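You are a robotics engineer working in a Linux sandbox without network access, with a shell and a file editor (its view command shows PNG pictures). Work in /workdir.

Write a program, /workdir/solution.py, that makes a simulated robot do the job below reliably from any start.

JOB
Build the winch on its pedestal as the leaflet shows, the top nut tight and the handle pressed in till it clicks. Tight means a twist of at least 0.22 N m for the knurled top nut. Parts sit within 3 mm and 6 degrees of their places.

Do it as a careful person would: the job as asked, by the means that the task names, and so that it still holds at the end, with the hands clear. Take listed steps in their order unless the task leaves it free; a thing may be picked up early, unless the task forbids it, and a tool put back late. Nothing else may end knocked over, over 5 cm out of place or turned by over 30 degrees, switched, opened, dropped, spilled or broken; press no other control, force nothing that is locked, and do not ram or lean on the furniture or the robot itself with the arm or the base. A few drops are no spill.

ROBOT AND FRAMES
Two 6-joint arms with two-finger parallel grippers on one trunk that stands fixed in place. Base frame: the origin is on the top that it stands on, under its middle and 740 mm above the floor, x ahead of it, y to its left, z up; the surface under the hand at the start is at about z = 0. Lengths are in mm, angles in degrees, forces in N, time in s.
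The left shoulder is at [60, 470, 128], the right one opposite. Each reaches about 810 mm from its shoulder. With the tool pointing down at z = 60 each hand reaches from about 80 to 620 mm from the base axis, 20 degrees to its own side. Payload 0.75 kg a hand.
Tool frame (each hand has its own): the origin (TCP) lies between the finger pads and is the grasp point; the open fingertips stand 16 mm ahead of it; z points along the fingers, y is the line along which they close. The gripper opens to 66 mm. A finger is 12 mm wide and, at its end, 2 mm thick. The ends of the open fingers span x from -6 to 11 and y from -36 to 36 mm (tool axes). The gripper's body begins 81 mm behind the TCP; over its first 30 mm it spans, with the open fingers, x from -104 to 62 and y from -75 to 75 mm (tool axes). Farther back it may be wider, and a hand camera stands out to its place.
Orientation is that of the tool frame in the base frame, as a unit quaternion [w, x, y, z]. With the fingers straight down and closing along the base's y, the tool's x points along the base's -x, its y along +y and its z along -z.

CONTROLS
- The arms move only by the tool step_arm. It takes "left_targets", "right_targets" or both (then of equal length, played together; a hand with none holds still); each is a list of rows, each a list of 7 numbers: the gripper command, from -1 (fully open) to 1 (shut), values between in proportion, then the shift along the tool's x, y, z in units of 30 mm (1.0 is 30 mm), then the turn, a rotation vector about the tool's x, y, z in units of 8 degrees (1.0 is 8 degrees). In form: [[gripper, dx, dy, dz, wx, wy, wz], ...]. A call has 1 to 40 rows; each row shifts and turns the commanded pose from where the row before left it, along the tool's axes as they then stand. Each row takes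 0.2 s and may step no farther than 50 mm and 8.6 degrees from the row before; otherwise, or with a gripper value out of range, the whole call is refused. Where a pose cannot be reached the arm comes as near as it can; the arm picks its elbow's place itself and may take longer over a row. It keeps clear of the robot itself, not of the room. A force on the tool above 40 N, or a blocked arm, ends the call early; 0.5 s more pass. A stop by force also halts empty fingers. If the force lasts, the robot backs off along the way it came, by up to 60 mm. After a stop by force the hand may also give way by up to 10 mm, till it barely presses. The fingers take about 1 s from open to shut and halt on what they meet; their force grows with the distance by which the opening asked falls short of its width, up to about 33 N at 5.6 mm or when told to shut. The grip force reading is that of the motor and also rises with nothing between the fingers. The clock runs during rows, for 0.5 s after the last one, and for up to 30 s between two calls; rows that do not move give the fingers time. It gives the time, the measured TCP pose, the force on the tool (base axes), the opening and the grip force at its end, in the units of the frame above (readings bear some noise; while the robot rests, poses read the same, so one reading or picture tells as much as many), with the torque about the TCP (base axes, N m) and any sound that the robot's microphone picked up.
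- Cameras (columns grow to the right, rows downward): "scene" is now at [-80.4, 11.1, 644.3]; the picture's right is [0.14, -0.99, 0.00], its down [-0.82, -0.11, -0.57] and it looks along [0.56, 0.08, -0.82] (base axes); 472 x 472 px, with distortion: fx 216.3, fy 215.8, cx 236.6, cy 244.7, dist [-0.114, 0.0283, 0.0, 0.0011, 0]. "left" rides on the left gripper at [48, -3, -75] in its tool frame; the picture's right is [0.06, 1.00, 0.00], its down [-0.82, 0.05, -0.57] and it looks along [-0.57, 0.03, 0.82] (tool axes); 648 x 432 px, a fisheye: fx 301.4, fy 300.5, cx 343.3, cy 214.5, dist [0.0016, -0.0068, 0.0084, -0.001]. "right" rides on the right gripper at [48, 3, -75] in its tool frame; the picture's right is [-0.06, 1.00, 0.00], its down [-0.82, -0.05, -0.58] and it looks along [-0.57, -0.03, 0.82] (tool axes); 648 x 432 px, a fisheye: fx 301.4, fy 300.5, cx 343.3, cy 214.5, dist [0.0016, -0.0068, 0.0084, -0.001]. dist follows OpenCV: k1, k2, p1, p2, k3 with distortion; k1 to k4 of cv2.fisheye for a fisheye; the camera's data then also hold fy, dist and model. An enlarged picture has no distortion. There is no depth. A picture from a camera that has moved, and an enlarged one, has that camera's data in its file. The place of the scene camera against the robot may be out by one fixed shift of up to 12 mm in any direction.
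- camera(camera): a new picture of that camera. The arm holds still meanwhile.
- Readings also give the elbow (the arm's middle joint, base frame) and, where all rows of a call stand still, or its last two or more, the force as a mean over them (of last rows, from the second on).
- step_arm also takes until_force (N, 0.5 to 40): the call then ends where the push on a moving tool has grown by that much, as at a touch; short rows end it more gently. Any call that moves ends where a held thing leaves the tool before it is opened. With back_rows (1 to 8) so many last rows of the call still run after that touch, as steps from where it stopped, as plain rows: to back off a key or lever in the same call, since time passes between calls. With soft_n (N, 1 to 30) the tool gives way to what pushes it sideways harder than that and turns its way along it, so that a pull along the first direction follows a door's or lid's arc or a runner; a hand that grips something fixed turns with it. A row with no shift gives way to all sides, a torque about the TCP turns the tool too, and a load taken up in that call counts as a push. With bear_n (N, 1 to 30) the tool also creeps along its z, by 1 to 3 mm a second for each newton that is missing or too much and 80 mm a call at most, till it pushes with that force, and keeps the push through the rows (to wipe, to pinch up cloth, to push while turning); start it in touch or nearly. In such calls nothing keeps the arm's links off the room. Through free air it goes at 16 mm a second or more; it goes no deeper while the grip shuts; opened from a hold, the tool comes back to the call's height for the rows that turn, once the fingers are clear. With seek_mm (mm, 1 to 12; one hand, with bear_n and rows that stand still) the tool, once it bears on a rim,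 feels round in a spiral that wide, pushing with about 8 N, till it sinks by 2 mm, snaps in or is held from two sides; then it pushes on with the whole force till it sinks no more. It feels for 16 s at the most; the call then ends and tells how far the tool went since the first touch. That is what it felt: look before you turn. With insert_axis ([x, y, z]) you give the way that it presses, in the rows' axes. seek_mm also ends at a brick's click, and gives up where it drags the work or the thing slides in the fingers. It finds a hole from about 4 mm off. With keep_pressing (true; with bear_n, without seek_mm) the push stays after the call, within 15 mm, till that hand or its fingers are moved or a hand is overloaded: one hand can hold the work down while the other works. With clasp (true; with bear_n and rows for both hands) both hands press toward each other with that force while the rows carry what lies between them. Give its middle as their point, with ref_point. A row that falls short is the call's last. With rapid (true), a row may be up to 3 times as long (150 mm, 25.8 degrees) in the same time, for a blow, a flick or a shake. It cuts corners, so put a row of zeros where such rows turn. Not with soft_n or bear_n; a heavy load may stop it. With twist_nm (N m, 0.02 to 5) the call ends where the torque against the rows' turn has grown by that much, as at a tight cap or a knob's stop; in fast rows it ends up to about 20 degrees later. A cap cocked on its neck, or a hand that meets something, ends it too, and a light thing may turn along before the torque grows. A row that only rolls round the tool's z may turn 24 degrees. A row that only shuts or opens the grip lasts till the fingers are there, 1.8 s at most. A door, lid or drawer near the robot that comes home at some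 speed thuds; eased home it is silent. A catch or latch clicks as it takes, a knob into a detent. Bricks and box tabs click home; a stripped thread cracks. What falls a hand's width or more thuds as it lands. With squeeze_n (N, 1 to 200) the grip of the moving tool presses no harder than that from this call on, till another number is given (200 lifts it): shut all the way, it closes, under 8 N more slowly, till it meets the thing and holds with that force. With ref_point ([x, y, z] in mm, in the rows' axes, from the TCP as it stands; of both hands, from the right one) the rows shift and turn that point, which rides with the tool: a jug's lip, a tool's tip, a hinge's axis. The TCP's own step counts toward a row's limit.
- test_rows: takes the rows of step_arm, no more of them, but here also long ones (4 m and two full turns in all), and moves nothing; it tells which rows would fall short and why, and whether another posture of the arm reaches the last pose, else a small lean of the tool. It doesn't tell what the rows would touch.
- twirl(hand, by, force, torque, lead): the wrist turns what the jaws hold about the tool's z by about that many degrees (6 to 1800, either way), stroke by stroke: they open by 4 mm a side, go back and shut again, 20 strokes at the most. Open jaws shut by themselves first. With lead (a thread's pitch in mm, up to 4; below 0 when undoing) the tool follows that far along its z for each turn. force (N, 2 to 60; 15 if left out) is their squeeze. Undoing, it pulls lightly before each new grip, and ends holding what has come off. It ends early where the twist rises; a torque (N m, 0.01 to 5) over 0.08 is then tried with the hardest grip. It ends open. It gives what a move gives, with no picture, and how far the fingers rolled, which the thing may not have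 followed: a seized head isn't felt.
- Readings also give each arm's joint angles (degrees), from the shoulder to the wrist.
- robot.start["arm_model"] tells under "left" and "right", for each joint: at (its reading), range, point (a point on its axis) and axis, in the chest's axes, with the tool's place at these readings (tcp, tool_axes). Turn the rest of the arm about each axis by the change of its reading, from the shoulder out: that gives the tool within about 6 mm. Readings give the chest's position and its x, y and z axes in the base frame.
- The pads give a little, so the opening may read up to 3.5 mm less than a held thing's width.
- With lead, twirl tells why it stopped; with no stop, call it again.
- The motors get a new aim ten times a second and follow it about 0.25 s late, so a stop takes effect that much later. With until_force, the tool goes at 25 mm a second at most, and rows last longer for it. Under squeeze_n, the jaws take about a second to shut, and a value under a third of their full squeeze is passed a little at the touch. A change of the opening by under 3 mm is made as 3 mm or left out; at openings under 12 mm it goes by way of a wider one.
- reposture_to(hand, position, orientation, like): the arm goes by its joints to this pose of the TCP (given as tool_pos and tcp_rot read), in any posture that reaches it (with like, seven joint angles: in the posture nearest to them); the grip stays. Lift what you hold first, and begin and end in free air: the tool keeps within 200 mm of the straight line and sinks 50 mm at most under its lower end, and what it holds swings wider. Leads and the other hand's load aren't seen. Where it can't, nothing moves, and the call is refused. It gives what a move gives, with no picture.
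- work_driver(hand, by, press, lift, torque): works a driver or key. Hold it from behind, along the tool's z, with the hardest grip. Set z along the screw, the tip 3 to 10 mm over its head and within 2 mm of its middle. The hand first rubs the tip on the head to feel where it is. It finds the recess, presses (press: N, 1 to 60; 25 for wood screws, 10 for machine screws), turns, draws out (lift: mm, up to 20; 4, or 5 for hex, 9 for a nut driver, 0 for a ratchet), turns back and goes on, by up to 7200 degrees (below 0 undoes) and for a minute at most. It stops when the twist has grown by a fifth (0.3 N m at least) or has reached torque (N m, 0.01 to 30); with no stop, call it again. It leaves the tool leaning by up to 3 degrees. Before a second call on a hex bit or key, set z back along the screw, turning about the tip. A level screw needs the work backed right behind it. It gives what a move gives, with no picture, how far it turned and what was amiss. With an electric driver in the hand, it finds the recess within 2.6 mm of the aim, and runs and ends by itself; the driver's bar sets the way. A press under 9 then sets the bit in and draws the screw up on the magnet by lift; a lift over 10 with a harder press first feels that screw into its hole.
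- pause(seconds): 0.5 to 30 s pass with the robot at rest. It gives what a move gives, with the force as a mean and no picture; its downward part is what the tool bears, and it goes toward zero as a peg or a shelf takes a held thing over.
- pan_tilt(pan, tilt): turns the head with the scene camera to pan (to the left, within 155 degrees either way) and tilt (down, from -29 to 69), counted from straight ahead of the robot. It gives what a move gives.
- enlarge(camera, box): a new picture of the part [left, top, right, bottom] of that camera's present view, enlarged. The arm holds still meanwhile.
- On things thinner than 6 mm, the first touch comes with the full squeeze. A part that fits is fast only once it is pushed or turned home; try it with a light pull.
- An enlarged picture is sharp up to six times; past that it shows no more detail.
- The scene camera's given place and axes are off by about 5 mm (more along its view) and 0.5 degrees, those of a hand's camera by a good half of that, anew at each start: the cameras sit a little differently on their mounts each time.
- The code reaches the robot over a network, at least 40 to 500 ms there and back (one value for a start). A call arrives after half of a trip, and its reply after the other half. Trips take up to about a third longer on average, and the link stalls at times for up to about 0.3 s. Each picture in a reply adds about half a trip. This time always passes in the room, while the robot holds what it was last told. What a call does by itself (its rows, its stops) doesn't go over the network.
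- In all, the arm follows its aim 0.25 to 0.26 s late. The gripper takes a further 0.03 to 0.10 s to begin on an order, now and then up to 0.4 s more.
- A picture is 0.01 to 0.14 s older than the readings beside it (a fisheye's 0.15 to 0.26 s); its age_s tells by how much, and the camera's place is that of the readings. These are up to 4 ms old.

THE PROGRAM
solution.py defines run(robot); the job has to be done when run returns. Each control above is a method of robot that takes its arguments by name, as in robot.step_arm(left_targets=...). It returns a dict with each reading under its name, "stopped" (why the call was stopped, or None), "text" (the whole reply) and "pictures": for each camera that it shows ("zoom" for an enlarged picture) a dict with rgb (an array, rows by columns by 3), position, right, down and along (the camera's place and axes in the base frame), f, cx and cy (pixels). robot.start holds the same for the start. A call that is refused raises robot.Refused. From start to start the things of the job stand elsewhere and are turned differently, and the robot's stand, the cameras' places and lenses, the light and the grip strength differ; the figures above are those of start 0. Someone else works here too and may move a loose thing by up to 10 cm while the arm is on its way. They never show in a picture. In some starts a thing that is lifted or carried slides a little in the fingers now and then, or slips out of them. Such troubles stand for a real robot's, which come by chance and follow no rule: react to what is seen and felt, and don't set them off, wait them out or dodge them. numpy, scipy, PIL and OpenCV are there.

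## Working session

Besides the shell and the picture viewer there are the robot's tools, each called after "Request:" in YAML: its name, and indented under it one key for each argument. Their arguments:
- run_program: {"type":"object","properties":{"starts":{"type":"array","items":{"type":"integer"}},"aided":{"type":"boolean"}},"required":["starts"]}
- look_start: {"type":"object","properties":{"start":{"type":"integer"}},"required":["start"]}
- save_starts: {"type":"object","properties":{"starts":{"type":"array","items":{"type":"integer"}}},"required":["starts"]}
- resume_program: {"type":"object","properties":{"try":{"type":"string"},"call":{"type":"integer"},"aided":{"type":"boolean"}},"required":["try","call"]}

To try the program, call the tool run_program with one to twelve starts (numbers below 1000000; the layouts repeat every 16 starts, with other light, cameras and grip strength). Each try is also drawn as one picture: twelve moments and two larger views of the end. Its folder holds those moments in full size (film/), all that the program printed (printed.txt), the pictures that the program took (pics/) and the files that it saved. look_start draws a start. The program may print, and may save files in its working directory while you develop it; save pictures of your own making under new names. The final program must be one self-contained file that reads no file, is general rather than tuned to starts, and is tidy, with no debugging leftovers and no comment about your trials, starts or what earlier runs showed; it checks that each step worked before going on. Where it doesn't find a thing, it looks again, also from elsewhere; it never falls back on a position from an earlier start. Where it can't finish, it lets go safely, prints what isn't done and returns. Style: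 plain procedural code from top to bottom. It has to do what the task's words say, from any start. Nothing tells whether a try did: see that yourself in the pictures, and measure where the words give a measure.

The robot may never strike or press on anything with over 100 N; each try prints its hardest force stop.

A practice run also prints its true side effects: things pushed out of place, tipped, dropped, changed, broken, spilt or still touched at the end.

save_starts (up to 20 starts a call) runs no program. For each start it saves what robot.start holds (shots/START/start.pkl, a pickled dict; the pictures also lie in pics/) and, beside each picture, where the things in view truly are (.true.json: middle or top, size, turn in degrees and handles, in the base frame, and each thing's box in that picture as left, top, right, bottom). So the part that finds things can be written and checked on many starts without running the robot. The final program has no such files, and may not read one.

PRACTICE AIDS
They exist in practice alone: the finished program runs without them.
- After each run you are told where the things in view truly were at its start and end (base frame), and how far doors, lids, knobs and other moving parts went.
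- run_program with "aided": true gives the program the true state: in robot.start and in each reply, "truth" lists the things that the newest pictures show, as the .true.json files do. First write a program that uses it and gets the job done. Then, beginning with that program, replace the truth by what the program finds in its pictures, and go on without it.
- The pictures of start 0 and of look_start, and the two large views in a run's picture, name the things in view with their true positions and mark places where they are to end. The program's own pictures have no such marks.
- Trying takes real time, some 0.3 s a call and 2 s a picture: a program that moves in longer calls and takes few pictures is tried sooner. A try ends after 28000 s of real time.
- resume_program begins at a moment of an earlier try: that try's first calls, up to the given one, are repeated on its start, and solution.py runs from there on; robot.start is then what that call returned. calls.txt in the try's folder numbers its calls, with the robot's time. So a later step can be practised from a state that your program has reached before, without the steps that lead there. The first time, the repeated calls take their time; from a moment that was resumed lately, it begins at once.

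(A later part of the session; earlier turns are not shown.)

Request:
run_program:
  starts: [0,4,6,7,8,9,10,11]
  aided: true

```text
start 0: the program ran to its end; ended at 1302 s after 683 calls; force stops 0; side effects: none; picture: runs/040_start0/film.png
truly, at the start (base frame, mm): gear pin middle [648.0, -153.0, 15.0], turned 21.0 degrees; gear middle [524.0, 147.0, 6.0], turned 44.0 degrees; gear pin middle [369.0, -113.0, 15.0], turned 104.0 degrees; gear middle [314.0, -210.0, 6.0], turned 86.0 degrees; pawl middle [565.0, -144.0, 7.0], turned -152.0 degrees; pawl middle [433.0, -264.0, 7.0], turned 112.0 degrees; pawl middle [327.0, -155.0, 7.0], turned 128.0 degrees; pawl middle [283.0, -126.0, 7.0], turned -9.0 degrees; drum washer middle [495.0, -204.0, 15.0], turned -90.0 degrees; roller cage middle [386.0, -222.0, 12.0], turned -104.0 degrees; roller cage middle [632.0, -267.0, 12.0], turned -73.0 degrees; spacer middle [305.0, -289.0, 5.0], turned -46.0 degrees; drum middle [402.0, 284.0, 50.0], turned -89.0 degrees; deep jaw middle [340.0, 459.0, 17.0], turned 14.0 degrees; stripper ring middle [502.0, 48.0, 5.0], turned -38.0 degrees; flat jaw middle [272.0, 290.0, 8.0], turned 169.0 degrees
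truly, at the end (base frame, mm): gear middle [380.0, 135.0, 43.0], turned 45.0 degrees; gear pin middle [380.0, 135.0, 40.0], turned 106.0 degrees; gear middle [381.0, 66.0, 43.0], turned 90.0 degrees; pawl middle [565.0, -144.0, 7.0], turned -152.0 degrees; pawl middle [410.0, 122.0, 40.0], turned 141.0 degrees; pawl middle [356.0, 90.0, 128.0], turned -67.0 degrees; roller cage middle [380.0, 100.0, 69.0], turned 57.0 degrees; roller cage middle [380.0, 100.0, 103.0], turned -83.0 degrees; spacer middle [380.0, 100.0, 86.0], turned 33.0 degrees; drum middle [380.0, 100.0, 76.0], turned -67.0 degrees; deep jaw middle [340.0, 459.0, 17.0], turned 14.0 degrees; stripper ring middle [502.0, 48.0, 5.0], turned -38.0 degrees; flat jaw middle [272.0, 290.0, 8.0], turned 169.0 degrees; feeder arm middle [294.0, -26.0, 5.0], turned 92.0 degrees; spindle middle [495.0, -45.0, 65.0], turned -90.0 degrees; knurled top nut middle [217.0, 397.0, 6.0], turned -96.0 degrees
Not done: no way to bring the pawl in. Still to fit: pawl, deep jaw, ring, flat jaw, feeder, nut, spindle, handle.
done 12 real 803 s troubles ['1169 the pawl slipped out', '1297 the right arm cannot reach', '1302 no way to bring the pawl in', '1302 no way to bring the pawl in', '1302 no way to bring the pawl in', '1302 no way to bring the pawl in', '1302 no way to bring the pawl in', '1302 no way to bring the pawl in', '1302 no way to bring the pawl in']

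start 4: the program ran to its end; ended at 2010 s after 1058 calls; force stops 0; side effects: none; picture: runs/040_start4/film.png
truly, at the start (base frame, mm): gear pin middle [565.0, 206.0, 15.0], turned -99.0 degrees; gear middle [344.0, -91.0, 6.0], turned 3.0 degrees; gear pin middle [528.0, 10.0, 15.0], turned 95.0 degrees; gear middle [595.0, -87.0, 6.0], turned 132.0 degrees; pawl middle [386.0, -23.0, 7.0], turned -94.0 degrees; pawl middle [415.0, -28.0, 7.0], turned -38.0 degrees; pawl middle [324.0, 60.0, 7.0], turned -25.0 degrees; pawl middle [262.0, 182.0, 7.0], turned -45.0 degrees; drum washer middle [495.0, -104.0, 15.0], turned -90.0 degrees; roller cage middle [224.0, -116.0, 12.0], turned 78.0 degrees; roller cage middle [210.0, 189.0, 12.0], turned -78.0 degrees; spacer middle [512.0, 123.0, 5.0], turned -87.0 degrees; drum middle [405.0, 370.0, 50.0], turned -177.0 degrees; deep jaw middle [408.0, 603.0, 17.0], turned -154.0 degrees; stripper ring middle [497.0, 239.0, 5.0], turned -128.0 degrees; flat jaw middle [208.0, 532.0, 8.0], turned -7.0 degrees
truly, at the end (base frame, mm): gear pin middle [379.0, 235.0, 40.0], turned -146.0 degrees; gear middle [379.0, 235.0, 43.0], turned -86.0 degrees; pawl middle [409.0, 222.0, 40.0], turned 141.0 degrees; pawl middle [351.0, 178.0, 40.0], turned -39.0 degrees; pawl middle [353.0, 201.0, 128.0], turned -92.0 degrees; roller cage middle [380.0, 200.0, 69.0], turned -115.0 degrees; roller cage middle [380.0, 200.0, 103.0], turned -165.0 degrees; spacer middle [380.0, 200.0, 86.0], turned -64.0 degrees; drum middle [380.0, 201.0, 76.0], turned -91.0 degrees; deep jaw middle [380.0, 200.0, 134.0], turned 71.0 degrees; stripper ring middle [380.0, 199.0, 145.0], turned 43.0 degrees; flat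 jaw middle [380.0, 200.0, 158.0], turned -165.0 degrees; feeder arm middle [363.0, 200.0, 170.0], turned -91.0 degrees; spindle middle [380.0, 200.0, 145.0], turned -60.0 degrees; knurled top nut middle [380.0, 200.0, 181.0], turned 148.0 degrees; lock-in handle middle [259.0, 440.0, 16.0], turned -103.0 degrees
Not done: no way to bring the handle in. Still to fit: handle.
done 19 real 1151 s troubles ['456 the gear slipped out', '497 the gear slipped out', '1987 no way to bring the handle in', '2010 no way to bring the handle in', '2010 no way to bring the handle in', '2010 no way to bring the handle in', '2010 no way to bring the handle in', '2010 no way to bring the handle in', '2010 no way to bring the handle in', '2010 no way to bring the handle in']

start 6: the program ran to its end; ended at 2828 s after 1386 calls; force stops 0; side effects: none; picture: runs/040_start6/film.png
truly, at the start (base frame, mm): gear pin middle [289.0, -93.0, 15.0], turned 40.0 degrees; gear middle [240.0, -108.0, 6.0], turned 94.0 degrees; gear middle [340.0, -94.0, 6.0], turned 117.0 degrees; pawl middle [319.0, -156.0, 7.0], turned 18.0 degrees; pawl middle [282.0, -179.0, 7.0], turned 131.0 degrees; pawl middle [523.0, 15.0, 7.0], turned -71.0 degrees; pawl middle [257.0, -252.0, 7.0], turned 123.0 degrees; drum washer middle [445.0, -254.0, 15.0], turned -90.0 degrees; roller cage middle [406.0, -344.0, 12.0], turned -40.0 degrees; roller cage middle [287.0, -313.0, 12.0], turned 178.0 degrees; spacer middle [538.0, -236.0, 5.0], turned -57.0 degrees; drum middle [306.0, 270.0, 50.0], turned -84.0 degrees; deep jaw middle [286.0, 465.0, 17.0], turned 90.0 degrees; stripper ring middle [146.0, 36.0, 5.0], turned 35.0 degrees; flat jaw middle [111.0, 274.0, 8.0],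 turned 126.0 degrees; feeder arm middle [171.0, -229.0, 5.0], turned 52.0 degrees
truly, at the end (base frame, mm): gear pin middle [330.0, 15.0, 40.0], turned 123.0 degrees; gear middle [331.0, 15.0, 43.0], turned -68.0 degrees; gear middle [330.0, 86.0, 43.0], turned 68.0 degrees; pawl middle [300.0, 28.0, 40.0], turned -39.0 degrees; pawl middle [356.0, 51.0, 128.0], turned 89.0 degrees; pawl middle [304.0, 51.0, 128.0], turned -90.0 degrees; pawl middle [360.0, 72.0, 40.0], turned 140.0 degrees; drum washer middle [330.0, 50.0, 54.0], turned 11.0 degrees; roller cage middle [330.0, 50.0, 103.0], turned -78.0 degrees; roller cage middle [330.0, 50.0, 69.0], turned -75.0 degrees; spacer middle [330.0, 50.0, 86.0], turned -102.0 degrees; drum middle [330.0, 51.0, 76.0], turned 89.0 degrees; deep jaw middle [330.0, 50.0, 134.0], turned -81.0 degrees; stripper ring middle [330.0, 50.0, 145.0], turned -45.0 degrees; flat jaw middle [331.0, 50.0, 158.0], turned 115.0 degrees; feeder arm middle [313.0, 49.0, 170.0], turned -89.0 degrees
Not done: no way to bring the handle in. Still to fit: handle.
done 19 real 1684 s troubles ['1442 the pawl is not where it was', '1707 the fingers did not shut well on the ring', '2544 the handle is not on its seat', '2790 no way to bring the handle in', '2827 no way to bring the handle in', '2827 no way to bring the handle in', '2827 no way to bring the handle in', '2827 no way to bring the handle in', '2827 no way to bring the handle in', '2827 no way to bring the handle in']

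start 7: the program ran to its end; ended at 1842 s after 933 calls; force stops 0; side effects: none; picture: runs/040_start7/film.png
truly, at the start (base frame, mm): gear pin middle [156.0, 159.0, 15.0], turned 41.0 degrees; gear middle [450.0, 99.0, 6.0], turned -2.0 degrees; gear pin middle [610.0, -106.0, 15.0], turned -145.0 degrees; gear middle [226.0, -90.0, 6.0], turned -11.0 degrees; pawl middle [225.0, 34.0, 7.0], turned 1.0 degrees; pawl middle [403.0, -213.0, 7.0], turned -146.0 degrees; pawl middle [267.0, 26.0, 7.0], turned -22.0 degrees; pawl middle [311.0, 26.0, 7.0], turned -92.0 degrees; drum washer middle [442.0, -153.0, 15.0], turned -93.0 degrees; roller cage middle [365.0, 13.0, 12.0], turned 90.0 degrees; roller cage middle [174.0, 8.0, 12.0], turned 77.0 degrees; spacer middle [180.0, -280.0, 5.0], turned 28.0 degrees; drum middle [291.0, 387.0, 50.0], turned -74.0 degrees; deep jaw middle [616.0, 509.0, 17.0], turned -87.0 degrees; stripper ring middle [214.0, 258.0, 5.0], turned -62.0 degrees; flat jaw middle [295.0, 568.0, 8.0], turned 94.0 degrees
truly, at the end (base frame, mm): gear pin middle [330.0, 185.0, 40.0], turned -63.0 degrees; gear middle [331.0, 115.0, 43.0], turned -159.0 degrees; gear pin middle [331.0, 115.0, 40.0], turned -76.0 degrees; gear middle [330.0, 185.0, 43.0], turned -45.0 degrees; pawl middle [303.0, 150.0, 128.0], turned -91.0 degrees; pawl middle [300.0, 128.0, 40.0], turned -39.0 degrees; pawl middle [356.0, 151.0, 128.0], turned 89.0 degrees; pawl middle [359.0, 172.0, 40.0], turned 140.0 degrees; drum washer middle [330.0, 150.0, 54.0], turned -135.0 degrees; roller cage middle [330.0, 150.0, 103.0], turned -8.0 degrees; roller cage middle [330.0, 150.0, 69.0], turned 135.0 degrees; spacer middle [330.0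, 150.0, 86.0], turned -107.0 degrees; drum middle [330.0, 150.0, 76.0], turned -91.0 degrees; deep jaw middle [330.0, 150.0, 134.0], turned -144.0 degrees; stripper ring middle [331.0, 150.0, 145.0], turned -104.0 degrees; flat jaw middle [330.0, 150.0, 158.0], turned 12.0 degrees
Not done: no way to bring the handle in. Still to fit: handle.
done 19 real 1108 s troubles ['1815 no way to bring the handle in', '1842 no way to bring the handle in', '1842 no way to bring the handle in', '1842 no way to bring the handle in', '1842 no way to bring the handle in', '1842 no way to bring the handle in', '1842 no way to bring the handle in', '1842 no way to bring the handle in']

start 8: the program ran to its end; ended at 1251 s after 702 calls; force stops 1, the hardest at 42 N; side effects: none; picture: runs/040_start8/film.png
truly, at the start (base frame, mm): gear pin middle [434.0, -210.0, 15.0], turned 99.0 degrees; gear middle [335.0, -80.0, 6.0], turned -84.0 degrees; gear pin middle [213.0, -59.0, 15.0], turned -95.0 degrees; gear middle [350.0, -320.0, 6.0], turned 149.0 degrees; pawl middle [314.0, -162.0, 7.0], turned -128.0 degrees; pawl middle [391.0, -234.0, 7.0], turned -167.0 degrees; pawl middle [283.0, 116.0, 7.0], turned -44.0 degrees; pawl middle [450.0, -91.0, 7.0], turned -72.0 degrees; drum washer middle [494.0, -186.0, 14.0], turned -91.0 degrees; roller cage middle [221.0, 97.0, 12.0], turned 148.0 degrees; roller cage middle [245.0, -119.0, 12.0], turned 93.0 degrees; spacer middle [147.0, -178.0, 5.0], turned 114.0 degrees; drum middle [386.0, 292.0, 50.0], turned -98.0 degrees; deep jaw middle [294.0, 514.0, 17.0], turned 79.0 degrees; stripper ring middle [253.0, 195.0, 5.0], turned 82.0 degrees; flat jaw middle [94.0, 272.0, 8.0], turned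 87.0 degrees
truly, at the end (base frame, mm): gear middle [380.0, 135.0, 43.0], turned -135.0 degrees; gear pin middle [380.0, 135.0, 40.0], turned 145.0 degrees; gear middle [380.0, 66.0, 43.0], turned 179.0 degrees; pawl middle [410.0, 122.0, 40.0], turned 140.0 degrees; pawl middle [351.0, 78.0, 40.0], turned -39.0 degrees; pawl middle [288.0, 115.0, 7.0], turned -44.0 degrees; pawl middle [405.0, 109.0, 128.0], turned 106.0 degrees; roller cage middle [380.0, 100.0, 103.0], turned 68.0 degrees; roller cage middle [380.0, 100.0, 69.0], turned -142.0 degrees; spacer middle [380.0, 100.0, 86.0], turned 115.0 degrees; drum middle [380.0, 101.0, 76.0], turned 107.0 degrees; deep jaw middle [294.0, 514.0, 17.0], turned 79.0 degrees; stripper ring middle [253.0, 195.0, 5.0], turned 82.0 degrees; flat jaw middle [94.0, 272.0, 8.0], turned 87.0 degrees; feeder arm middle [506.0, 28.0, 5.0], turned -134.0 degrees; spindle middle [495.0, -45.0, 65.0], turned -90.0 degrees
Not done: no way to bring the pawl in. Still to fit: pawl, deep jaw, ring, flat jaw, feeder, nut, spindle, handle.
done 12 real 844 s troubles ['418 the gear is not where it was', '1114 the fingers did not shut well on the pawl', '1238 no way to bring the pawl in', '1251 no way to bring the pawl in', '1251 no way to bring the pawl in', '1251 no way to bring the pawl in', '1251 no way to bring the pawl in', '1251 no way to bring the pawl in', '1251 no way to bring the pawl in', '1251 no way to bring the pawl in']

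start 9: the program ran to its end; ended at 2075 s after 1087 calls; force stops 0; side effects: none; picture: runs/040_start9/film.png
truly, at the start (base frame, mm): gear pin middle [149.0, -329.0, 15.0], turned 145.0 degrees; gear middle [293.0, -71.0, 6.0], turned -67.0 degrees; gear pin middle [236.0, -2.0, 15.0], turned -79.0 degrees; gear middle [88.0, 50.0, 6.0], turned 179.0 degrees; pawl middle [144.0, 47.0, 7.0], turned -3.0 degrees; pawl middle [389.0, 99.0, 7.0], turned -1.0 degrees; pawl middle [174.0, -183.0, 7.0], turned 47.0 degrees; pawl middle [94.0, -111.0, 7.0], turned -178.0 degrees; drum washer middle [395.0, -204.0, 15.0], turned -90.0 degrees; roller cage middle [-2.0, 175.0, 12.0], turned 152.0 degrees; roller cage middle [141.0, 205.0, 12.0], turned -90.0 degrees; spacer middle [202.0, -241.0, 5.0], turned -47.0 degrees; drum middle [299.0, 341.0, 50.0], turned 116.0 degrees; deep jaw middle [377.0, 564.0, 17.0], turned -50.0 degrees; stripper ring middle [147.0, 283.0, 5.0], turned -96.0 degrees; flat jaw middle [18.0, 276.0, 8.0], turned -14.0 degrees
truly, at the end (base frame, mm): gear pin middle [280.0, 65.0, 40.0], turned 79.0 degrees; gear middle [279.0, 135.0, 43.0], turned -112.0 degrees; gear pin middle [280.0, 135.0, 40.0], turned 170.0 degrees; gear middle [281.0, 65.0, 43.0], turned 112.0 degrees; pawl middle [309.0, 122.0, 40.0], turned 141.0 degrees; pawl middle [254.0, 100.0, 128.0], turned -92.0 degrees; pawl middle [307.0, 98.0, 128.0], turned 89.0 degrees; pawl middle [251.0, 78.0, 40.0], turned -39.0 degrees; drum washer middle [280.0, 100.0, 54.0], turned -79.0 degrees; roller cage middle [280.0, 100.0, 103.0], turned 137.0 degrees; roller cage middle [280.0, 100.0, 69.0], turned -50.0 degrees; spacer middle [280.0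, 100.0, 86.0], turned 21.0 degrees; drum middle [280.0, 99.0, 76.0], turned 87.0 degrees; deep jaw middle [280.0, 100.0, 134.0], turned 102.0 degrees; stripper ring middle [280.0, 100.0, 145.0], turned -126.0 degrees; flat jaw middle [280.0, 100.0, 158.0], turned -34.0 degrees
done 20 real 1092 s troubles []

start 10: the program ran to its end; ended at 1465 s after 761 calls; force stops 0; side effects: none; picture: runs/040_start10/film.png
truly, at the start (base frame, mm): gear pin middle [574.0, 21.0, 15.0], turned 56.0 degrees; gear middle [103.0, -134.0, 6.0], turned -62.0 degrees; gear middle [201.0, -220.0, 6.0], turned -155.0 degrees; pawl middle [173.0, -144.0, 7.0], turned 62.0 degrees; pawl middle [541.0, 12.0, 7.0], turned 121.0 degrees; pawl middle [243.0, -102.0, 7.0], turned -163.0 degrees; pawl middle [267.0, -152.0, 7.0], turned -20.0 degrees; drum washer middle [495.0, -204.0, 15.0], turned -90.0 degrees; roller cage middle [397.0, -34.0, 12.0], turned 75.0 degrees; roller cage middle [286.0, -40.0, 12.0], turned -14.0 degrees; spacer middle [659.0, -141.0, 5.0], turned -147.0 degrees; drum middle [373.0, 320.0, 50.0], turned -158.0 degrees; deep jaw middle [383.0, 465.0, 17.0], turned -83.0 degrees; stripper ring middle [137.0, 95.0, 5.0], turned 26.0 degrees; flat jaw middle [183.0, 249.0, 8.0], turned -114.0 degrees; feeder arm middle [523.0, -337.0, 5.0], turned 53.0 degrees
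truly, at the end (base frame, mm): gear pin middle [380.0, 65.0, 40.0], turned 147.0 degrees; gear middle [379.0, 135.0, 43.0], turned -23.0 degrees; gear middle [379.0, 65.0, 43.0], turned 90.0 degrees; pawl middle [350.0, 79.0, 40.0], turned -38.0 degrees; pawl middle [541.0, 12.0, 7.0], turned 121.0 degrees; pawl middle [410.0, 122.0, 40.0], turned 140.0 degrees; pawl middle [356.0, 89.0, 128.0], turned -62.0 degrees; roller cage middle [380.0, 100.0, 103.0], turned 118.0 degrees; roller cage middle [380.0, 101.0, 69.0], turned 5.0 degrees; spacer middle [380.0, 100.0, 86.0], turned -146.0 degrees; drum middle [379.0, 101.0, 76.0], turned 116.0 degrees; deep jaw middle [383.0, 465.0, 17.0], turned -83.0 degrees; stripper ring middle [137.0, 95.0, 5.0], turned 26.0 degrees; flat jaw middle [183.0, 249.0, 8.0], turned -114.0 degrees; feeder arm middle [523.0, -337.0, 5.0], turned 53.0 degrees; spindle middle [495.0, -45.0, 65.0], turned -90.0 degrees
Not done: no way to bring the pawl in. Still to fit: pawl, deep jaw, ring, flat jaw, feeder, nut, spindle, handle.
done 12 real 887 s troubles ['268 the handle is not where it was', '304 the handle is not where it was', '340 the handle is not where it was', '785 the washer slipped out', '1456 no way to bring the pawl in', '1465 no way to bring the pawl in', '1465 no way to bring the pawl in', '1465 no way to bring the pawl in', '1465 no way to bring the pawl in', '1465 no way to bring the pawl in', '1465 no way to bring the pawl in', '1465 no way to bring the pawl in']

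start 11: the program ran to its end; ended at 1055 s after 656 calls; force stops 0; side effects: none; picture: runs/040_start11/film.png
truly, at the start (base frame, mm): gear pin middle [594.0, -118.0, 15.0], turned -150.0 degrees; gear middle [355.0, -220.0, 6.0], turned 137.0 degrees; gear pin middle [406.0, -64.0, 15.0], turned -59.0 degrees; gear middle [263.0, -294.0, 6.0], turned -3.0 degrees; pawl middle [231.0, 80.0, 7.0], turned -32.0 degrees; pawl middle [182.0, 296.0, 7.0], turned 172.0 degrees; pawl middle [520.0, -24.0, 7.0], turned 174.0 degrees; pawl middle [240.0, 1.0, 7.0], turned 150.0 degrees; drum washer middle [445.0, -154.0, 15.0], turned -90.0 degrees; roller cage middle [211.0, -137.0, 12.0], turned 18.0 degrees; roller cage middle [79.0, 94.0, 12.0], turned 74.0 degrees; spacer middle [224.0, -64.0, 5.0], turned 78.0 degrees; drum middle [351.0, 353.0, 50.0], turned -94.0 degrees; deep jaw middle [341.0, 576.0, 17.0], turned -44.0 degrees; stripper ring middle [190.0, 219.0, 5.0], turned 150.0 degrees; flat jaw middle [45.0, 238.0, 8.0], turned 116.0 degrees
truly, at the end (base frame, mm): gear pin middle [330.0, 115.0, 40.0], turned -76.0 degrees; gear middle [330.0, 186.0, 43.0], turned 23.0 degrees; gear pin middle [330.0, 185.0, 40.0], turned -146.0 degrees; gear middle [330.0, 116.0, 43.0], turned -157.0 degrees; pawl middle [231.0, 80.0, 7.0], turned -32.0 degrees; pawl middle [359.0, 172.0, 40.0], turned 141.0 degrees; pawl middle [301.0, 128.0, 40.0], turned -39.0 degrees; drum washer middle [421.0, -137.0, 10.0], turned -108.0 degrees; roller cage middle [211.0, -137.0, 12.0], turned 18.0 degrees; roller cage middle [79.0, 94.0, 12.0], turned 74.0 degrees; spacer middle [224.0, -64.0, 5.0], turned 78.0 degrees; drum middle [351.0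, 353.0, 50.0], turned -94.0 degrees; deep jaw middle [341.0, 576.0, 17.0], turned -44.0 degrees; stripper ring middle [190.0, 219.0, 5.0], turned 150.0 degrees; flat jaw middle [45.0, 238.0, 8.0], turned 116.0 degrees; feeder arm middle [438.0, -296.0, 5.0], turned -131.0 degrees
Not done: no way to bring the washer in. Still to fit: washer, cage, spacer, cage, drum, pawl, pawl, deep jaw, ring, flat jaw, feeder, nut, spindle, handle.
done 6 real 779 s troubles ['842 the washer slipped out', '1038 no way to bring the washer in', '1055 no way to bring the washer in', '1055 no way to bring the washer in', '1055 no way to bring the washer in', '1055 no way to bring the washer in', '1055 no way to bring the washer in', '1055 no way to bring the washer in']
```

```bash
cd /workdir && cat src/70_plan.py src/90_run.py
```

```text
# ---------------------------------------------------------------- choosing grips

def grip_pose(kind, lean, turn, side=0, beyond=99):
    """The hand's pose in a part's frame: the camera side toward the heading turn, the fingers leaning that way, and
    the middle of as much pad as reaches over the part on the part's axis, unless their ends may go only so far beyond
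    that. The handle's bar may be taken from a side."""
    hand = about(1, -lean) @ about(0, 180)
    if kind == 'drum':
        return about(2, turn) @ shift(0, 0, 59) @ hand @ shift(-3, 0, -7)
    u, v = (w.ravel() for w in np.meshgrid(np.linspace(0, 1, 21), np.linspace(0, 1, 33)))
    pad = np.c_[(1 - u) * (1 - v), u * (1 - v), u * v, (1 - u) * v] @ PAD
    pad = carry(hand, np.insert(pad, 1, 0, axis=1))
    lowest, bite = pad[:, 2].min(), KINDS[kind]['bite']
    middle = np.average(pad[:, 0], weights=(pad[:, 2] < lowest + bite) * (1 - v))
    excess = max((np.sign(lean) * (pad[:, 0] - middle)).max() - beyond, 0)
    top = shift(*grip_point(kind))
    if kind == 'handle':
        top = top @ about(1, -4.5) @ about(0, side) @ shift(0, 0, 6.5)
    return top @ about(2, turn) @ shift(-middle - np.sign(lean) * excess, 0, -bite - excess - lowest) @ hand


def grips_for(kind, leans=None, beyond=99):
    """The grips on a kind of part, each with how much less it is liked than the first."""
    leans = list(dict.fromkeys(leans or KINDS[kind]['leans']))
    grips = [(grip_pose(kind, lean, turn, side, beyond), 0.5 * leans.index(lean)) for lean in leans
             for turn in KINDS[kind].get('turns', (0,)) for side in ((0, 90, -90) if kind == 'handle' else (0,))]
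    if kind == 'handle':
        hand, knob = hand_balls(opening_for(kind)), part_balls(kind)[-6:]
        grips = [(grip, dislike) for grip, dislike in grips
                 if (cdist(knob[:, :3], carry(grip, hand[:, :3])) - hand[:, 3]).min() > 25]
    return grips


def shunned(h, grip):
    """How much less a grip is liked for having failed at this step."""
    return 6 * sum(h == plan['hand'] and np.allclose(grip, plan['grip']) for plan in JOB['tried'])


def opening_for(kind):
    return min(KINDS[kind]['width'] + 11, 66)


def backed_off(kind, hand, distance):
    """A gripping pose drawn back along the way by which the fingers come and go."""
    if kind in ('drum', 'handle'):
        return hand @ shift(0, 0, -distance * (1.5 if kind == 'drum' else 1))
    return shift(0, 0, distance) @ hand


def ease(h, hands, width, obstacles, theirs=()):
    """How well an arm does at each row of hand poses: the clearance and the joints' room, or far below zero."""
    q = joints_for(h, hands)
    room = np.minimum(joint_room(q), (q[..., 2] - 22) / 2).min(1)
    score = np.full(len(q), -99.0)
    ok = (np.nan_to_num(room, nan=-1) > 2) & (np.ptp(q, axis=1).max(1) < 90)
    if ok.any():
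        clear = clearance(h, q[ok].reshape(-1, 6), width, obstacles, tips=4, theirs=theirs).reshape(ok.sum(), -1).min(1)
        score[ok] = np.where(clear > 4, np.minimum(clear, 12) + 0.25 * np.minimum(room[ok], 20), clear - 50)
    return score


def pick_option(h, thing, at, grip):
    """The best way to take a part that lies at this pose with a given grip: the score, and the turn into a like
    pose that the part has to be given in thought."""
    kind = thing['kind']
    spins = about(2, like_turns(kind, 10))
    if toppled(kind, at):
        spins = about(2, [0] if kind == 'pawl' else [0, 180])
        spins = np.vstack([spins] + [shift(0, 0, height_of(kind)) @ about(0, 180) @ spins] * (kind != 'spindle'))
    hands = at @ spins @ grip
    way = [backed_off(kind, hands, d) for d in (0, 15, 35)] + [shift(0, 0, lift_for(kind)) @ hands]
    score = ease(h, np.stack(way, 1), opening_for(kind), all_obstacles(thing))
    return score.max(), spins[score.argmax()]


def lift_for(kind):
    return {'spindle': 55, 'handle': 35}.get(kind, 25)


def built(kind):
    """The topmost part of a kind on the pedestal."""
    return max((thing for thing in [JOB['base']] + JOB['things'] if thing['kind'] == kind and thing['state'] == 'built'),
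               key=lambda thing: thing['pose'][2, 3])


def seat_of(step):
    x, y, z, turn = step['seat']
    return built(step['on'])['pose'] @ shift(x, y, z) @ about(2, turn)


def press_option(h, thing, at, holder_q):
    """The best pose, and its score, in which an arm's shut fingers stand on the head of the handle at this pose
    while the other arm holds its bar."""
    leans, turns = (v.ravel() for v in np.meshgrid((0, 15, -15, 30, -30, 42), np.arange(0, 360, 20)))
    hands = at @ shift(0, 0, height_of('handle')) @ about(2, turns) @ about(1, -leans) @ about(0, 180) @ shift(-3, 0, -16)
    obstacles = all_obstacles(thing) + [b for b in part_blocks('handle', at) if norm(b[:2] - at[:2, 3]) > 40]
    score = ease(h, np.stack([shift(0, 0, z) @ hands for z in (0, 30)], 1), 0, obstacles,
                 arm_balls(OTHER[h], holder_q[None], 20)[0]) - abs(leans) / 8
    return score.max(), hands[score.argmax()]


def place_option(h, thing, step, grip):
    """The best way to put a part in with a given grip: the score, the turn on its seat, and how high to let go."""
    kind = thing['kind']
    obstacles = all_obstacles(thing)
    spins = np.arange(-180, 180, 15) if kind == 'handle' else like_turns(kind)
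    seats = seat_of(step) @ about(2, spins)
    hands = seats @ grip
    score, release = np.full(len(hands), -99.0), np.zeros(len(hands))
    for height in step['release']:
        todo = np.flatnonzero(score < 0)
        if len(todo):
            way = [shift(0, 0, z) @ hands[todo] for z in np.linspace(height, step['clear'] + 14, 2 + int(step['clear'] / 30))]
            way.append(backed_off(kind, way[0], 25))
            score[todo] = ease(h, np.stack(way, 1), KINDS[kind]['width'] + 6, obstacles)
            release[todo] = height
    for k in np.flatnonzero(score > 0) if kind == 'handle' else ():
        pressing = press_option(OTHER[h], thing, seats[k], joints_for(h, hands[k]))[0]
        score[k] = max(score[k] + pressing - abs(spins[k]) / 30, 1) if pressing > 0 else -1
    score = np.where(score > 0, np.maximum(score - 0.2 * release, 0.1), score)
    return score.max(), spins[score.argmax()], release[score.argmax()]


def place_options(thing, step):
    """All the ways in which a hand can put a part in."""
    options = []
    for h in HANDS:
        for grip, dislike in grips_for(thing['kind']):
            score, spin, release = place_option(h, thing, step, grip)
            if score > 0:
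                options.append(dict(score=score - dislike - shunned(h, grip), hand=h, grip=grip, seat_spin=spin, release=release))
    return options


def direct_plan(thing, at, places):
    """The best way to take a part from this pose and put it in with one and the same grip."""
    plans = []
    for place in places:
        score, spin = pick_option(place['hand'], thing, at, place['grip'])
        if score > 0:
            plans.append(dict(place, score=place['score'] + score, spin=spin))
    return max(plans, key=lambda plan: plan['score'], default=None)


def relay_plan(thing, places):
    """A way to set a part down where a hand can take it again and put it in."""
    kind = thing['kind']
    takings, grips = [], grips_for(kind, KINDS[kind]['leans'] + (0, -15, 15, -45) * (kind != 'drum'))
    if toppled(kind, thing['pose']):
        grips = grips_for(kind, TOPPLED_LEANS, carry(thing['pose'], grip_point(kind))[2] - 1.5)
    for h in HANDS:
        options = [(*pick_option(h, thing, thing['pose'], grip), grip) for grip, _ in grips]
        options = [dict(score=score - lean_of(-grip) / 20 - shunned(h, grip), hand=h, grip=grip, spin=spin)
                   for score, spin, grip in options if score > 0]
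        takings += sorted(options, key=lambda option: -option['score'])[:4]
    spots = np.array([(x, y, 0, 0) for x in range(140, 520, 25) for y in range(-300, 480, 25)], float)
    free = distances(spots + (0, 0, 1e4, 0), [b[:6] + [2e4] for b in all_obstacles(thing)]) - radius_of(kind)
    free = np.where(free > 80, 80, free) - 35 * (kind == 'feeder')
    merit = free - 0.25 * np.max([norm(spots[:, :2] - SHOULDER[h][:2], axis=1) for h in HANDS], 0)
    plans, tried = [], []
    for k in np.argsort(-merit):
        if free[k] < 12 or any(norm(spots[k] - other) < 45 for other in tried):
            continue
        tried.append(spots[k])
        for yaw in range(0, int(KINDS[kind].get('alike', 1)), 45):
            at = shift(*spots[k, :3]) @ about(2, yaw)
            onward = direct_plan(thing, at, places)
            for taking in takings if onward else ():
                score, spin = pick_option(taking['hand'], thing, at, taking['grip'])
                if score > 0:
                    plans.append(dict(taking, score=taking['score'] + score + onward['score'], relay=at @ spin))
        if len(tried) >= (4 if plans else 25):
            break
    return max(plans, key=lambda plan: plan['score'], default=None)


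def stroke_plan(thing, angle):
    """The grip with which a built part can be turned farthest toward an angle in one stroke, and how far."""
    kind, plans = thing['kind'], []
    spins = np.sign(angle) * np.arange(0, 360, 10)
    wanted = int(np.ceil(min(abs(angle), 130) / 10))
    for h, (grip, dislike) in itertools.product(HANDS, grips_for(kind)[:1 if kind == 'drum' else None]):
        hands = thing['pose'] @ about(2, spins) @ grip
        score = ease(h, np.stack([hands, backed_off(kind, hands, 25)], 1), opening_for(kind), all_obstacles(thing))
        q = joints_for(h, hands)
        score[(abs(q - np.roll(q, 1, 0)).max(1) > 28) | (abs(q[:, 5]) > 160)] = -1
        for start in range(36 if kind in ('drum', 'nut') else 1):
            ahead = np.minimum.accumulate(np.roll(score, -start)[:wanted + 1])
            count = (ahead > 0).sum() - 1
            if count > 0:
                plans.append(dict(score=3 * count + ahead[count] - dislike - shunned(h, grip), hand=h, grip=grip,
                                  spin=about(2, spins[start]), angle=np.sign(angle) * min(abs(angle), 10 * count)))
    if not plans:
        raise Trouble('no way to turn the %s' % kind)
    return max(plans, key=lambda plan: plan['score'])


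def clear_hands():
    """Sets what a hand still holds back down, and draws both arms back."""
    for h in HANDS:
        if ARM[h]['thing']:
            park(OTHER[h])
            set_down(h, ARM[h]['thing']['pose'])
    for h in sorted(HANDS, key=lambda h: -hand_pose(h)[2, 3]):
        park(h)


def persist(action, *arguments):
    """Does a step. After a mishap it clears the hands, looks for what is lost and tries again in another way."""
    JOB['tried'] = []
    for attempt in range(8):
        try:
            if attempt:
                clear_hands()
                lost = [thing['pose'][:2, 3] for thing in JOB['things'] if thing['state'] == 'lost']
                survey([lost[0] + aside for aside in ((0, 0), (70, 70), (-70, -70))] if lost else ())
            return action(*arguments)
        except (Trouble, JOB['robot'].Refused) as trouble:
            reason = str(trouble)
            note('TROUBLE', reason)  #D
            note_state('trouble')  #D
    raise Trouble(reason)


def size_up(handle):
    """The handle lies in the way till the last step, so its pose has to be known well from the first."""
    if handle['state'] == 'lost':
        raise Trouble('no handle is to be seen')
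    look_closely('left' if carry(handle['pose'], grip_point('handle'))[1] > 0 else 'right', handle)


def get_ready():
    """Finds the pedestal, learns where the hands truly are, and finds the parts."""
    JOB['unknown'] = unsurveyed(190, 500)
    clear_hands()
    find_pedestal()
    JOB['unknown'] = unsurveyed(140, JOB['pedestal'][0, 3] + 190)
    for h in HANDS:
        find_fingers(h)
        calibrate(h)
        park(h)
    views = survey()
    JOB['unknown'] = strange_blocks(views) + JOB['unknown'][1:] * missing('leaflet')
    note('strange', len(JOB['unknown']), list(JOB['furniture']))  #D
    persist(size_up, JOB['things'][-1])


def build(first=0):
    for number, step in enumerate(STEPS[first:], first):
        kind, JOB['done'] = step['kind'], number
        note_state('step%02d' % number)  #D
        if kind == 'deep jaw':
            persist(turn_to, built('drum'), 90)
        persist(fit_part, step)
        if kind in ('feeder', 'handle'):
            persist(turn_to, built(kind), step['seat'][3])
        if kind == 'nut':
            persist(tighten, built(kind))
    JOB['done'] = len(STEPS)


def run(robot):
    wake_up(robot)
    JOB['done'] = 0
    try:
        get_ready()
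        build()
    except (Trouble, robot.Refused) as trouble:
        print('Not done: %s. Still to fit: %s.' % (trouble, ', '.join(step['kind'] for step in STEPS[JOB['done']:])))
    try:
        clear_hands()
    except (Trouble, robot.Refused) as trouble:
        print('The hands could not be cleared: %s.' % trouble)
    note_end()  #D
```

```bash
cd /workdir && cat src/80_handle.py
```

```text
# ---------------------------------------------------------------- taking and putting

def face(h, point, distances=(150, 190), elevations=(85, 70, 55), near=None, unlike=()):
    """Takes a hand to where its camera looks at a point, in a posture near the one given and from none of some
    places, and opens it there."""
    options = viewing_poses(h, point, 66, distances, elevations)
    for eye in unlike:
        options = options[norm(camera_pose(h, options)[:, :3, 3] - eye, axis=1) > 0.5 * distances[0]]
    if not len(options):
        raise Trouble('the %s camera cannot get a look' % h)
    eyes = camera_pose(h, options)[:, :3, 3] - point
    steep = eyes[:, 2] / norm(eyes, axis=1)
    near = ARM[h]['q'] if near is None else near
    travel(h, options[(abs(options - near).max(1) / 100 - 3 * steep + norm(eyes, axis=1) / 200).argmin()])
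    set_fingers(h, 66)


def examine(h, thing, search):
    """Measures a resting part from where the hand is. Tells whether it is there."""
    found, share = refined([picture_of(h, thing, search + 4)], thing, search)
    if share > 0.4:
        thing['pose'] = found
    return share > 0.4


def hold(h, thing, holds):
    """Notes what a hand holds, and its pose in the hand's frame."""
    balls = part_balls(thing['kind'])
    ARM[h].update(thing=thing, holds=holds, load=np.c_[carry(holds, balls[:, :3]), balls[:, 3]],
                  weight=KINDS[thing['kind']].get('weight', 0.05))
    thing.update(state='held', hand=h)


def part_with(h, at, state):
    """Notes that a hand no longer holds its part, and where that is."""
    ARM[h]['thing'].update(pose=at, state=state)
    ARM[h].update(thing=None, load=None, weight=0, bias=np.zeros(6))


def open_up(h, kind):
    """Lets go and draws the hand back."""
    set_fingers(h, min(KINDS[kind]['width'] + 9, 66))
    glide(h, backed_off(kind, hand_pose(h), 30), 0.3)


def look_closely(h, thing, near=None):
    """Measures a loose part from close by, in a posture near the one given; the long handle from two places.
    Returns how far it had been misjudged."""
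    kind, before, pictures = thing['kind'], thing['pose'], []
    long = kind == 'handle'
    park(OTHER[h])
    for attempt in range(2 + long):
        face(h, carry(before, grip_point(kind)), (260, 320) if long else (150, 190), near=near,
             unlike=[picture['pose'][:3, 3] for picture in pictures])
        pictures.append(picture_of(h, thing, 14 + 10 * long))
        note_keep(pictures[-1], long)  #D
        found, share = refined(pictures[-1 - long:], thing, 10) if attempt >= long else (before, 0)
        note('closely', kind, share, gap(before, found, grip_point(kind)))  #D
        if share > 0.4:
            thing['pose'] = found
            return gap(before, found, grip_point(kind))
    thing['state'] = 'lost'
    JOB['not there'].append((kind, before))
    raise Trouble('the %s is not where it was' % kind)


def grasp(h, thing, plan):
    """Shuts a hand on a resting part."""
    kind = thing['kind']

    def goal(back=0):
        return backed_off(kind, thing['pose'] @ plan['spin'] @ plan['grip'], back)
    set_fingers(h, opening_for(kind))
    travel(h, joints_for(h, goal(30)))
    if not examine(h, thing, 4) and thing['state'] == 'loose':
        raise Trouble('the %s is not under the hand' % kind)
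    glide(h, goal(KINDS[kind]['bite'] + 5))
    settle(h, goal(KINDS[kind]['bite'] + 4), (3, 0, 14), 1.5, 2, tries=3)
    glide(h, goal(1.5))
    settle(h, goal(), (3, 0, 14), 0.7, 0.7, 1.0)
    note('at grip', *DBG['settle'])  #D
    set_fingers(h, 0)
    note('gripped', kind, ARM[h]['width'], ARM[h]['reply'][h + '_finger_force'], gap(goal(), hand_pose(h)))  #D
    if not (-9 if kind == 'handle' else -4.5) < ARM[h]['width'] - KINDS[kind]['width'] < 3.5:
        open_up(h, kind)
        raise Trouble('the fingers did not shut well on the %s' % kind)


def take(h, thing, plan):
    kind = thing['kind']
    grasp(h, thing, plan)
    thing['pose'] = thing['pose'] @ plan['spin']
    holds = inv(hand_pose(h)) @ thing['pose']
    hold(h, thing, shift(0, -carry(holds, grip_point(kind))[1], 0) @ holds)
    glide(h, shift(0, 0, lift_for(kind)) @ hand_pose(h), 0.3)


def check_hold(h, thing):
    """Measures where a part sits in the fingers now."""
    alike = KINDS[thing['kind']].get('alike', 0)
    pads = inv(ARM[h]['holds']) @ shift(3, 0, 10)
    variants = pads @ about(1, np.arange(-12, 13, 2)) @ inv(pads) if thing['kind'] == 'handle' else about(2, [0])
    found, share = measure([picture_of(h, thing, 6)], thing, [3, 3, 3, 3, 3, 3 if alike else 0.01], 3,
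                           about(2, np.arange(-10, 12, 2.5)) if thing['kind'] == 'gear' else variants)
    if share > 0.4:
        hold(h, thing, inv(hand_pose(h)) @ found)
    return share


def sight_seat(h, step, seat):
    """A seat as this arm sees it from here, measured by the edges round about it."""
    carrier = built(step['on'])
    point = carry(seat, (0, 0, min(step['clear'], POST_TOP - seat[2, 3])))
    around = np.vstack([circle(30, z, point[:2], 12)[:, :3] for z in (point[2] + 5, point[2] - 15)])
    picture = snap(h, carry(inv(camera_pose(h, ARM[h]['q'])), around), 0)
    found, share = measure([picture], carrier, [4, 4, 3, 0.5, 0.5, 0.5 if carrier is JOB['base'] else 4], 4,
                           pivot=carry(inv(carrier['pose']), point))
    if share < 0.35:
        return seat
    moved = found @ inv(carrier['pose'])
    return shift(*carry(moved, point) - point) @ seat @ about(2, heading(moved[:, 0]))


def spot(h, thing):
    """The other hand's camera looks from two sides at how a held part stands to the one that it goes over."""
    g, kind = OTHER[h], thing['kind']
    below = built(KINDS[kind]['over'])
    mouth = carry(below['pose'], grip_point(below['kind']))
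    top = carry(pose_of(thing), (0, 0, height_of(kind)))[2]
    around = np.vstack([circle(radius_of(kind) + 26, z, mouth[:2], 12)[:, :3] for z in (mouth[2] - 25, top + 6)])
    set_fingers(g, 66)
    options = viewing_poses(g, around.mean(0), 66, np.array((150, 220)) + (top - mouth[2]) / 2, (8, 18, 28, 38), 12)
    rays = camera_pose(g, options)[:, :3, 3] - mouth
    holder = arm_balls(h, ARM[h]['q'][None], ARM[h]['width'])[0]
    cost = np.array([100.0 * ((cdist(mouth + np.outer(np.linspace(0.2, 1, 17), ray), holder[:, :3]) - holder[:, 3]).min() < 25)
                     for ray in rays]) + norm(rays, axis=1) / 100 + rays[:, 2] / 100
    across = abs(np.sin(np.radians(heading(rays)[:, None] - heading(rays))))
    far = abs(options[:, None] - options).max(2) + abs(options - ARM[g]['q']).max(1)[:, None]
    pictures = []
    for k in np.unravel_index((cost[:, None] + cost + far / 100 - 8 * across).argmin(), across.shape) if len(rays) else ():
        travel(g, options[k])
        picture = snap(g, carry(inv(camera_pose(g, ARM[g]['q'])), around), 0)
        found, share = measure([picture], below, [4, 4, 4, 0.01, 0.01, 0.01], 5)
        if share > 0.4:
            picture['pose'] = below['pose'] @ inv(found) @ picture['pose']
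            pictures.append(picture)
    if pictures:
        found, share = measure(pictures, thing, [4, 4, 4, 2, 3, 2 if 'alike' in KINDS[kind] else 0.01], 8,
                               within=radius_of(kind) + 1)
        if share > 0.3:
            hold(h, thing, inv(hand_pose(h)) @ found)


def press_handle(h, thing, seat):
    """The other hand presses on the head of the held handle, harder and harder. Tells whether it clicked."""
    g = OTHER[h]
    arm, tip = ARM[g], (3, 0, 16)
    score, goal = press_option(g, thing, seat, ARM[h]['q'])
    if score < -60:
        raise Trouble('no room to press the handle')
    set_fingers(g, 0)
    travel(g, joints_for(g, shift(0, 0, 35) @ goal))
    glide(g, shift(0, 0, 19) @ goal)
    settle(g, shift(0, 0, 18) @ goal, tip, 1, 2, 2, 5)
    hover, rest, JOB['clicked'] = arm['aim'], arm['force'][2], False
    for depth in range(4, 110, 4):
        stopped = play(g, [solve_chain(g, shift(0, 0, -depth) @ chain(g, hover)[2])] * 2)
        note('  push', depth, gap(goal, hand_pose(g), tip)[:3], arm['force'], ARM[h]['force'], gap(seat, pose_of(thing))[:3])  #D
        on_rim = gap(goal, hand_pose(g), tip)[2] > 7
        if stopped or JOB['clicked'] or arm['force'][2] - rest > (20 if on_rim else 42):
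            break
    play(g, spaced(g, [arm['aim'], hover], 0.3) + [hover] * 2)
    glide(g, shift(0, 0, 45) @ goal)
    return JOB['clicked']


def press_down(h, goal, point, tries=4):
    """Lowers the hand toward a pose, pushing no more than lightly. Returns how far short it stays."""
    arm = ARM[h]
    free = arm['bias']
    rate = slopes(lambda q: carry(hand_pose(h, q), point), arm['q'])[1]
    for attempt in range(tries):
        short = gap(goal, hand_pose(h), point)[2]
        if short < 0.8:
            break
        creep(h, shift(0, 0, max(short - 3, 0)) @ goal, point, np.array([0.5, 0.5, 0.7, 0.8, 0.8, 0.8]))
        wound = rate @ (arm['bias'] - free)
        arm['bias'] = free + (arm['bias'] - free) * min(1, 2.5 / (norm(wound) + 1e-9))
        note('  press', gap(goal, hand_pose(h), point), wound, ARM[h]['force'])  #D
    short = gap(goal, hand_pose(h), point)[2]
    if short > 1.5:
        arm['bias'] = free
    return short


def slide_down(h, goal, point):
    """Lowers the hand to a pose in stages, easing it on where it sticks. Returns how far short it stays."""
    short = gap(goal, hand_pose(h), point)[2]
    while short > 5:
        stage = shift(0, 0, max(short - 15, 2)) @ goal
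        glide(h, stage, 0.15)
        note('  slide', gap(stage, hand_pose(h), point), ARM[h]['reply'][h + '_force'])  #D
        if gap(stage, hand_pose(h), point)[2] > 4 and press_down(h, stage, point) > 4:
            return gap(goal, hand_pose(h), point)[2]
        short = gap(goal, hand_pose(h), point)[2]
    return press_down(h, goal, point)


def put_in(h, thing, step, plan):
    """Brings a held part over its seat, looks, and lowers it; where it does not enter, it tries round about."""
    arm, kind = ARM[h], thing['kind']
    seat = nominal = seat_of(step) @ about(2, plan['seat_spin'])
    entry, mouth = step['entry'], (0, 0, step['clear'] - step['entry'] if kind != 'ring' else 0)

    def hand_at(height, aside=(0, 0)):
        return shift(*aside, height) @ seat @ inv(arm['holds'])
    travel(h, joints_for(h, hand_at(step['clear'] + 14)))
    depth = max(entry - 5, plan['release']) if kind != 'handle' else 0
    for attempt, aside in enumerate(SEARCH_PATTERN if kind != 'handle' else SEARCH_PATTERN[:1] * 4):
        if attempt in (0, 1, 2, 8) or kind == 'handle':
            if attempt:
                glide(h, hand_at(step['clear'] + 12), 0.3)
            check_hold(h, thing)
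            if 'over' in KINDS[kind]:
                settle(h, hand_at(step['clear'] + 9), arm['holds'][:3, 3], 2, 3, 1, 4)
                spot(h, thing)
            else:
                seat = sight_seat(h, step, nominal)
            if step['clear'] > entry:
                settle(h, hand_at(step['clear'] + 10), arm['holds'][:3, 3], 1.5, 3, 1, 4)
                slide_down(h, hand_at(entry + 6), arm['holds'][:3, 3])
        glide(h, hand_at(entry + 4, aside), 0.3)
        point = carry(arm['holds'], mouth)
        settle(h, hand_at(entry + 2.5, aside), point, 0.4, 1.2, 0.7)
        note('over', *DBG['settle'])  #D
        if press_down(h, hand_at(depth, aside), point, 6 + 4 * (kind == 'handle')) < 1.5 or kind == 'handle':
            if kind != 'handle' or press_handle(h, thing, seat):
                break
    else:
        glide(h, hand_at(step['clear'] + 14), 0.3)
        raise Trouble('the %s does not go in' % kind)
    note('in at attempt', attempt)  #D
    if depth > plan['release'] + 1:
        slide_down(h, hand_at(plan['release'], aside), point)
    part_with(h, nominal, 'built')
    thing['step'] = step
    open_up(h, kind)


def set_down(h, at):
    """Sets what a hand holds down at a resting pose."""
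    arm, thing = ARM[h], ARM[h]['thing']
    travel(h, joints_for(h, shift(0, 0, lift_for(thing['kind'])) @ at @ inv(arm['holds'])))
    check_hold(h, thing)
    goal, foot = at @ inv(arm['holds']), arm['holds'][:3, 3]
    glide(h, shift(0, 0, 7 + 2 * at[2, 3]) @ goal, 0.3)
    settle(h, shift(0, 0, 5 + 2 * at[2, 3]) @ goal, foot, 1.5, 1.5, 1, 5)
    slide_down(h, shift(0, 0, -1) @ goal, foot)
    part_with(h, shift(*(pose_of(thing) - at)[:2, 3], 0) @ at, 'loose')
    open_up(h, thing['kind'])


# ---------------------------------------------------------------- checking and turning built parts

def turn_in_thought(thing, angle):
    """Notes that a built part, with what it carries, has turned about its axis."""
    change = thing['pose'] @ about(2, angle) @ inv(thing['pose'])
    for other in JOB['things']:
        if other is thing or other['state'] == 'built' and other['step']['on'] == thing['kind']:
            other['pose'] = change @ other['pose']


def inspect(h, thing):
    """Tells whether a built part is on its seat, and notes how it is turned there."""
    kind, seat = thing['kind'], thing['pose']
    point, eyes = carry(seat, grip_point(kind)), []
    for attempt in range(4):
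        if attempt or kind in ('drum', 'handle'):
            face(h, point, (260, 320) if kind == 'handle' else (170, 220), (75, 60, 45), unlike=eyes)
        eyes.append(camera_pose(h, ARM[h]['q'])[:3, 3])
        seen = examine(h, thing, 6 if kind == 'drum' else 4)
        off, thing['pose'] = gap(seat, thing['pose']), seat
        note('inspect', kind, seen, off)  #D
        if seen and norm(off[:3]) < 5:
            turn_in_thought(thing, off[5] * (kind in ('drum', 'feeder', 'handle')))
            return True
    return False


def stroke(thing, angle, lead=0, **options):
    """Grips a built part and turns it toward an angle, following a thread's lead. Returns the hand, how far it
    turned, and whether it was stopped."""
    plan = stroke_plan(thing, angle)
    note_plan(thing, plan)  #D
    h, seat = plan['hand'], thing['pose']
    park(OTHER[h])
    try:
        grasp(h, thing, plan)
    except Trouble:
        JOB['tried'].append(plan)
        raise
    finally:
        axis, thing['pose'] = thing['pose'], seat
    start, angles = hand_pose(h), np.linspace(0, plan['angle'], 2 + int(abs(plan['angle']) / 5))[1:]
    way = shift(0, 0, lead * angles / 360) @ axis @ about(2, angles) @ inv(axis) @ start
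    stopped = follow(h, joints_for(h, way), 0.5, 2, **options)
    turned = gap(start, hand_pose(h))[5]
    note('stroke', thing['kind'], plan['angle'], turned, stopped, ARM[h]['force'], ARM[h]['reply'][h + '_moment'])  #D
    turn_in_thought(thing, turned)
    open_up(h, thing['kind'])
    return h, turned, bool(stopped)


def turn_to(thing, wanted):
    """Turns a built part till its pictures show that it heads this way on the pedestal."""
    share = KINDS[thing['kind']]['alike'] / 360
    for attempt in range(8):
        angle = wrap((wanted - heading((inv(JOB['pedestal']) @ thing['pose'])[:, 0])) / share) * share
        if abs(angle) < 1.5 + 0.3 * attempt:
            return
        if not inspect(stroke(thing, angle)[0], thing):
            raise Trouble('the %s is not seen on its seat' % thing['kind'])
    raise Trouble('the %s does not turn to its place' % thing['kind'])


def tighten(nut):
    """Screws the nut down, stroke by stroke, till the twist stops the hand and stops it again at once."""
    stops = 0
    for attempt in range(40):
        h, turned, stopped = stroke(nut, -40 if stops else -130, THREAD_LEAD, twist_nm=NUT_TWIST)
        height = max(nut['pose'][2, 3] + THREAD_LEAD * turned / 360, NUT_TIGHT)
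        nut['pose'] = shift(0, 0, height - nut['pose'][2, 3]) @ nut['pose']
        stops = stops + 1 if stopped else 0
        if stops > 1 and abs(turned) < 20:
            nut['pose'] = shift(0, 0, NUT_TIGHT - height) @ nut['pose']
            if inspect(h, nut):
                return
    raise Trouble('the nut does not get tight')


# ---------------------------------------------------------------- the steps

def ways_in(thing, step):
    """The ways in which a hand can put a part in. The drum is turned if its pocket is out of reach."""
    places, carrier = place_options(thing, step), built(step['on'])
    for angle in [sign * size for size in range(20, 180, 15) for sign in (1, -1)] * (not places and step['on'] == 'drum'):
        turn_in_thought(carrier, angle)
        best = max([place['score'] for place in place_options(thing, step)], default=0)
        turn_in_thought(carrier, -angle)
        if best > 6:
            turn_to(carrier, heading((inv(JOB['pedestal']) @ carrier['pose'])[:, 0]) + angle)
            return place_options(thing, step)
    return places


def choose(step):
    """A loose part of the step's kind and the best plan for it: straight to its seat, or else to a better place."""
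    loose = [thing for thing in JOB['things'] if thing['kind'] == step['kind'] and thing['state'] == 'loose']
    if not loose:
        raise Trouble('no %s is to be seen' % step['kind'])
    places = ways_in(loose[0], step)
    plans = [(direct_plan(thing, thing['pose'], places), thing) for thing in loose]
    if not any(plan for plan, _ in plans):
        plans = [(relay_plan(thing, places), thing) for thing in loose]
    if not any(plan for plan, _ in plans):
        raise Trouble('no way to bring the %s in' % step['kind'])
    return max((pair for pair in plans if pair[0]), key=lambda pair: pair[0]['score'])


def fit_part(step):
    """Takes a part of the step's kind, by way of a better place if need be, and puts it on its seat."""
    kind = step['kind']
    for attempt in range(8):
        plan, thing = choose(step)
        note_plan(thing, plan)  #D
        h = plan['hand']
        misjudged = look_closely(h, thing, joints_for(h, thing['pose'] @ plan['spin'] @ plan['grip']))
        if norm(misjudged[3:]) > 4 or norm(misjudged[:3]) > 4:
            score, spin = pick_option(h, thing, thing['pose'], plan['grip'])
            if score < 0:
                continue
            plan['spin'] = spin
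        JOB['tried'].append(plan)
        take(h, thing, plan)
        if 'relay' in plan:
            set_down(h, plan['relay'])
            JOB['tried'].pop()
            continue
        put_in(h, thing, step, plan)
        if not inspect(h, thing):
            thing['state'] = 'lost'
            raise Trouble('the %s is not on its seat' % kind)
        return
    raise Trouble('no way to bring the %s in' % kind)
```

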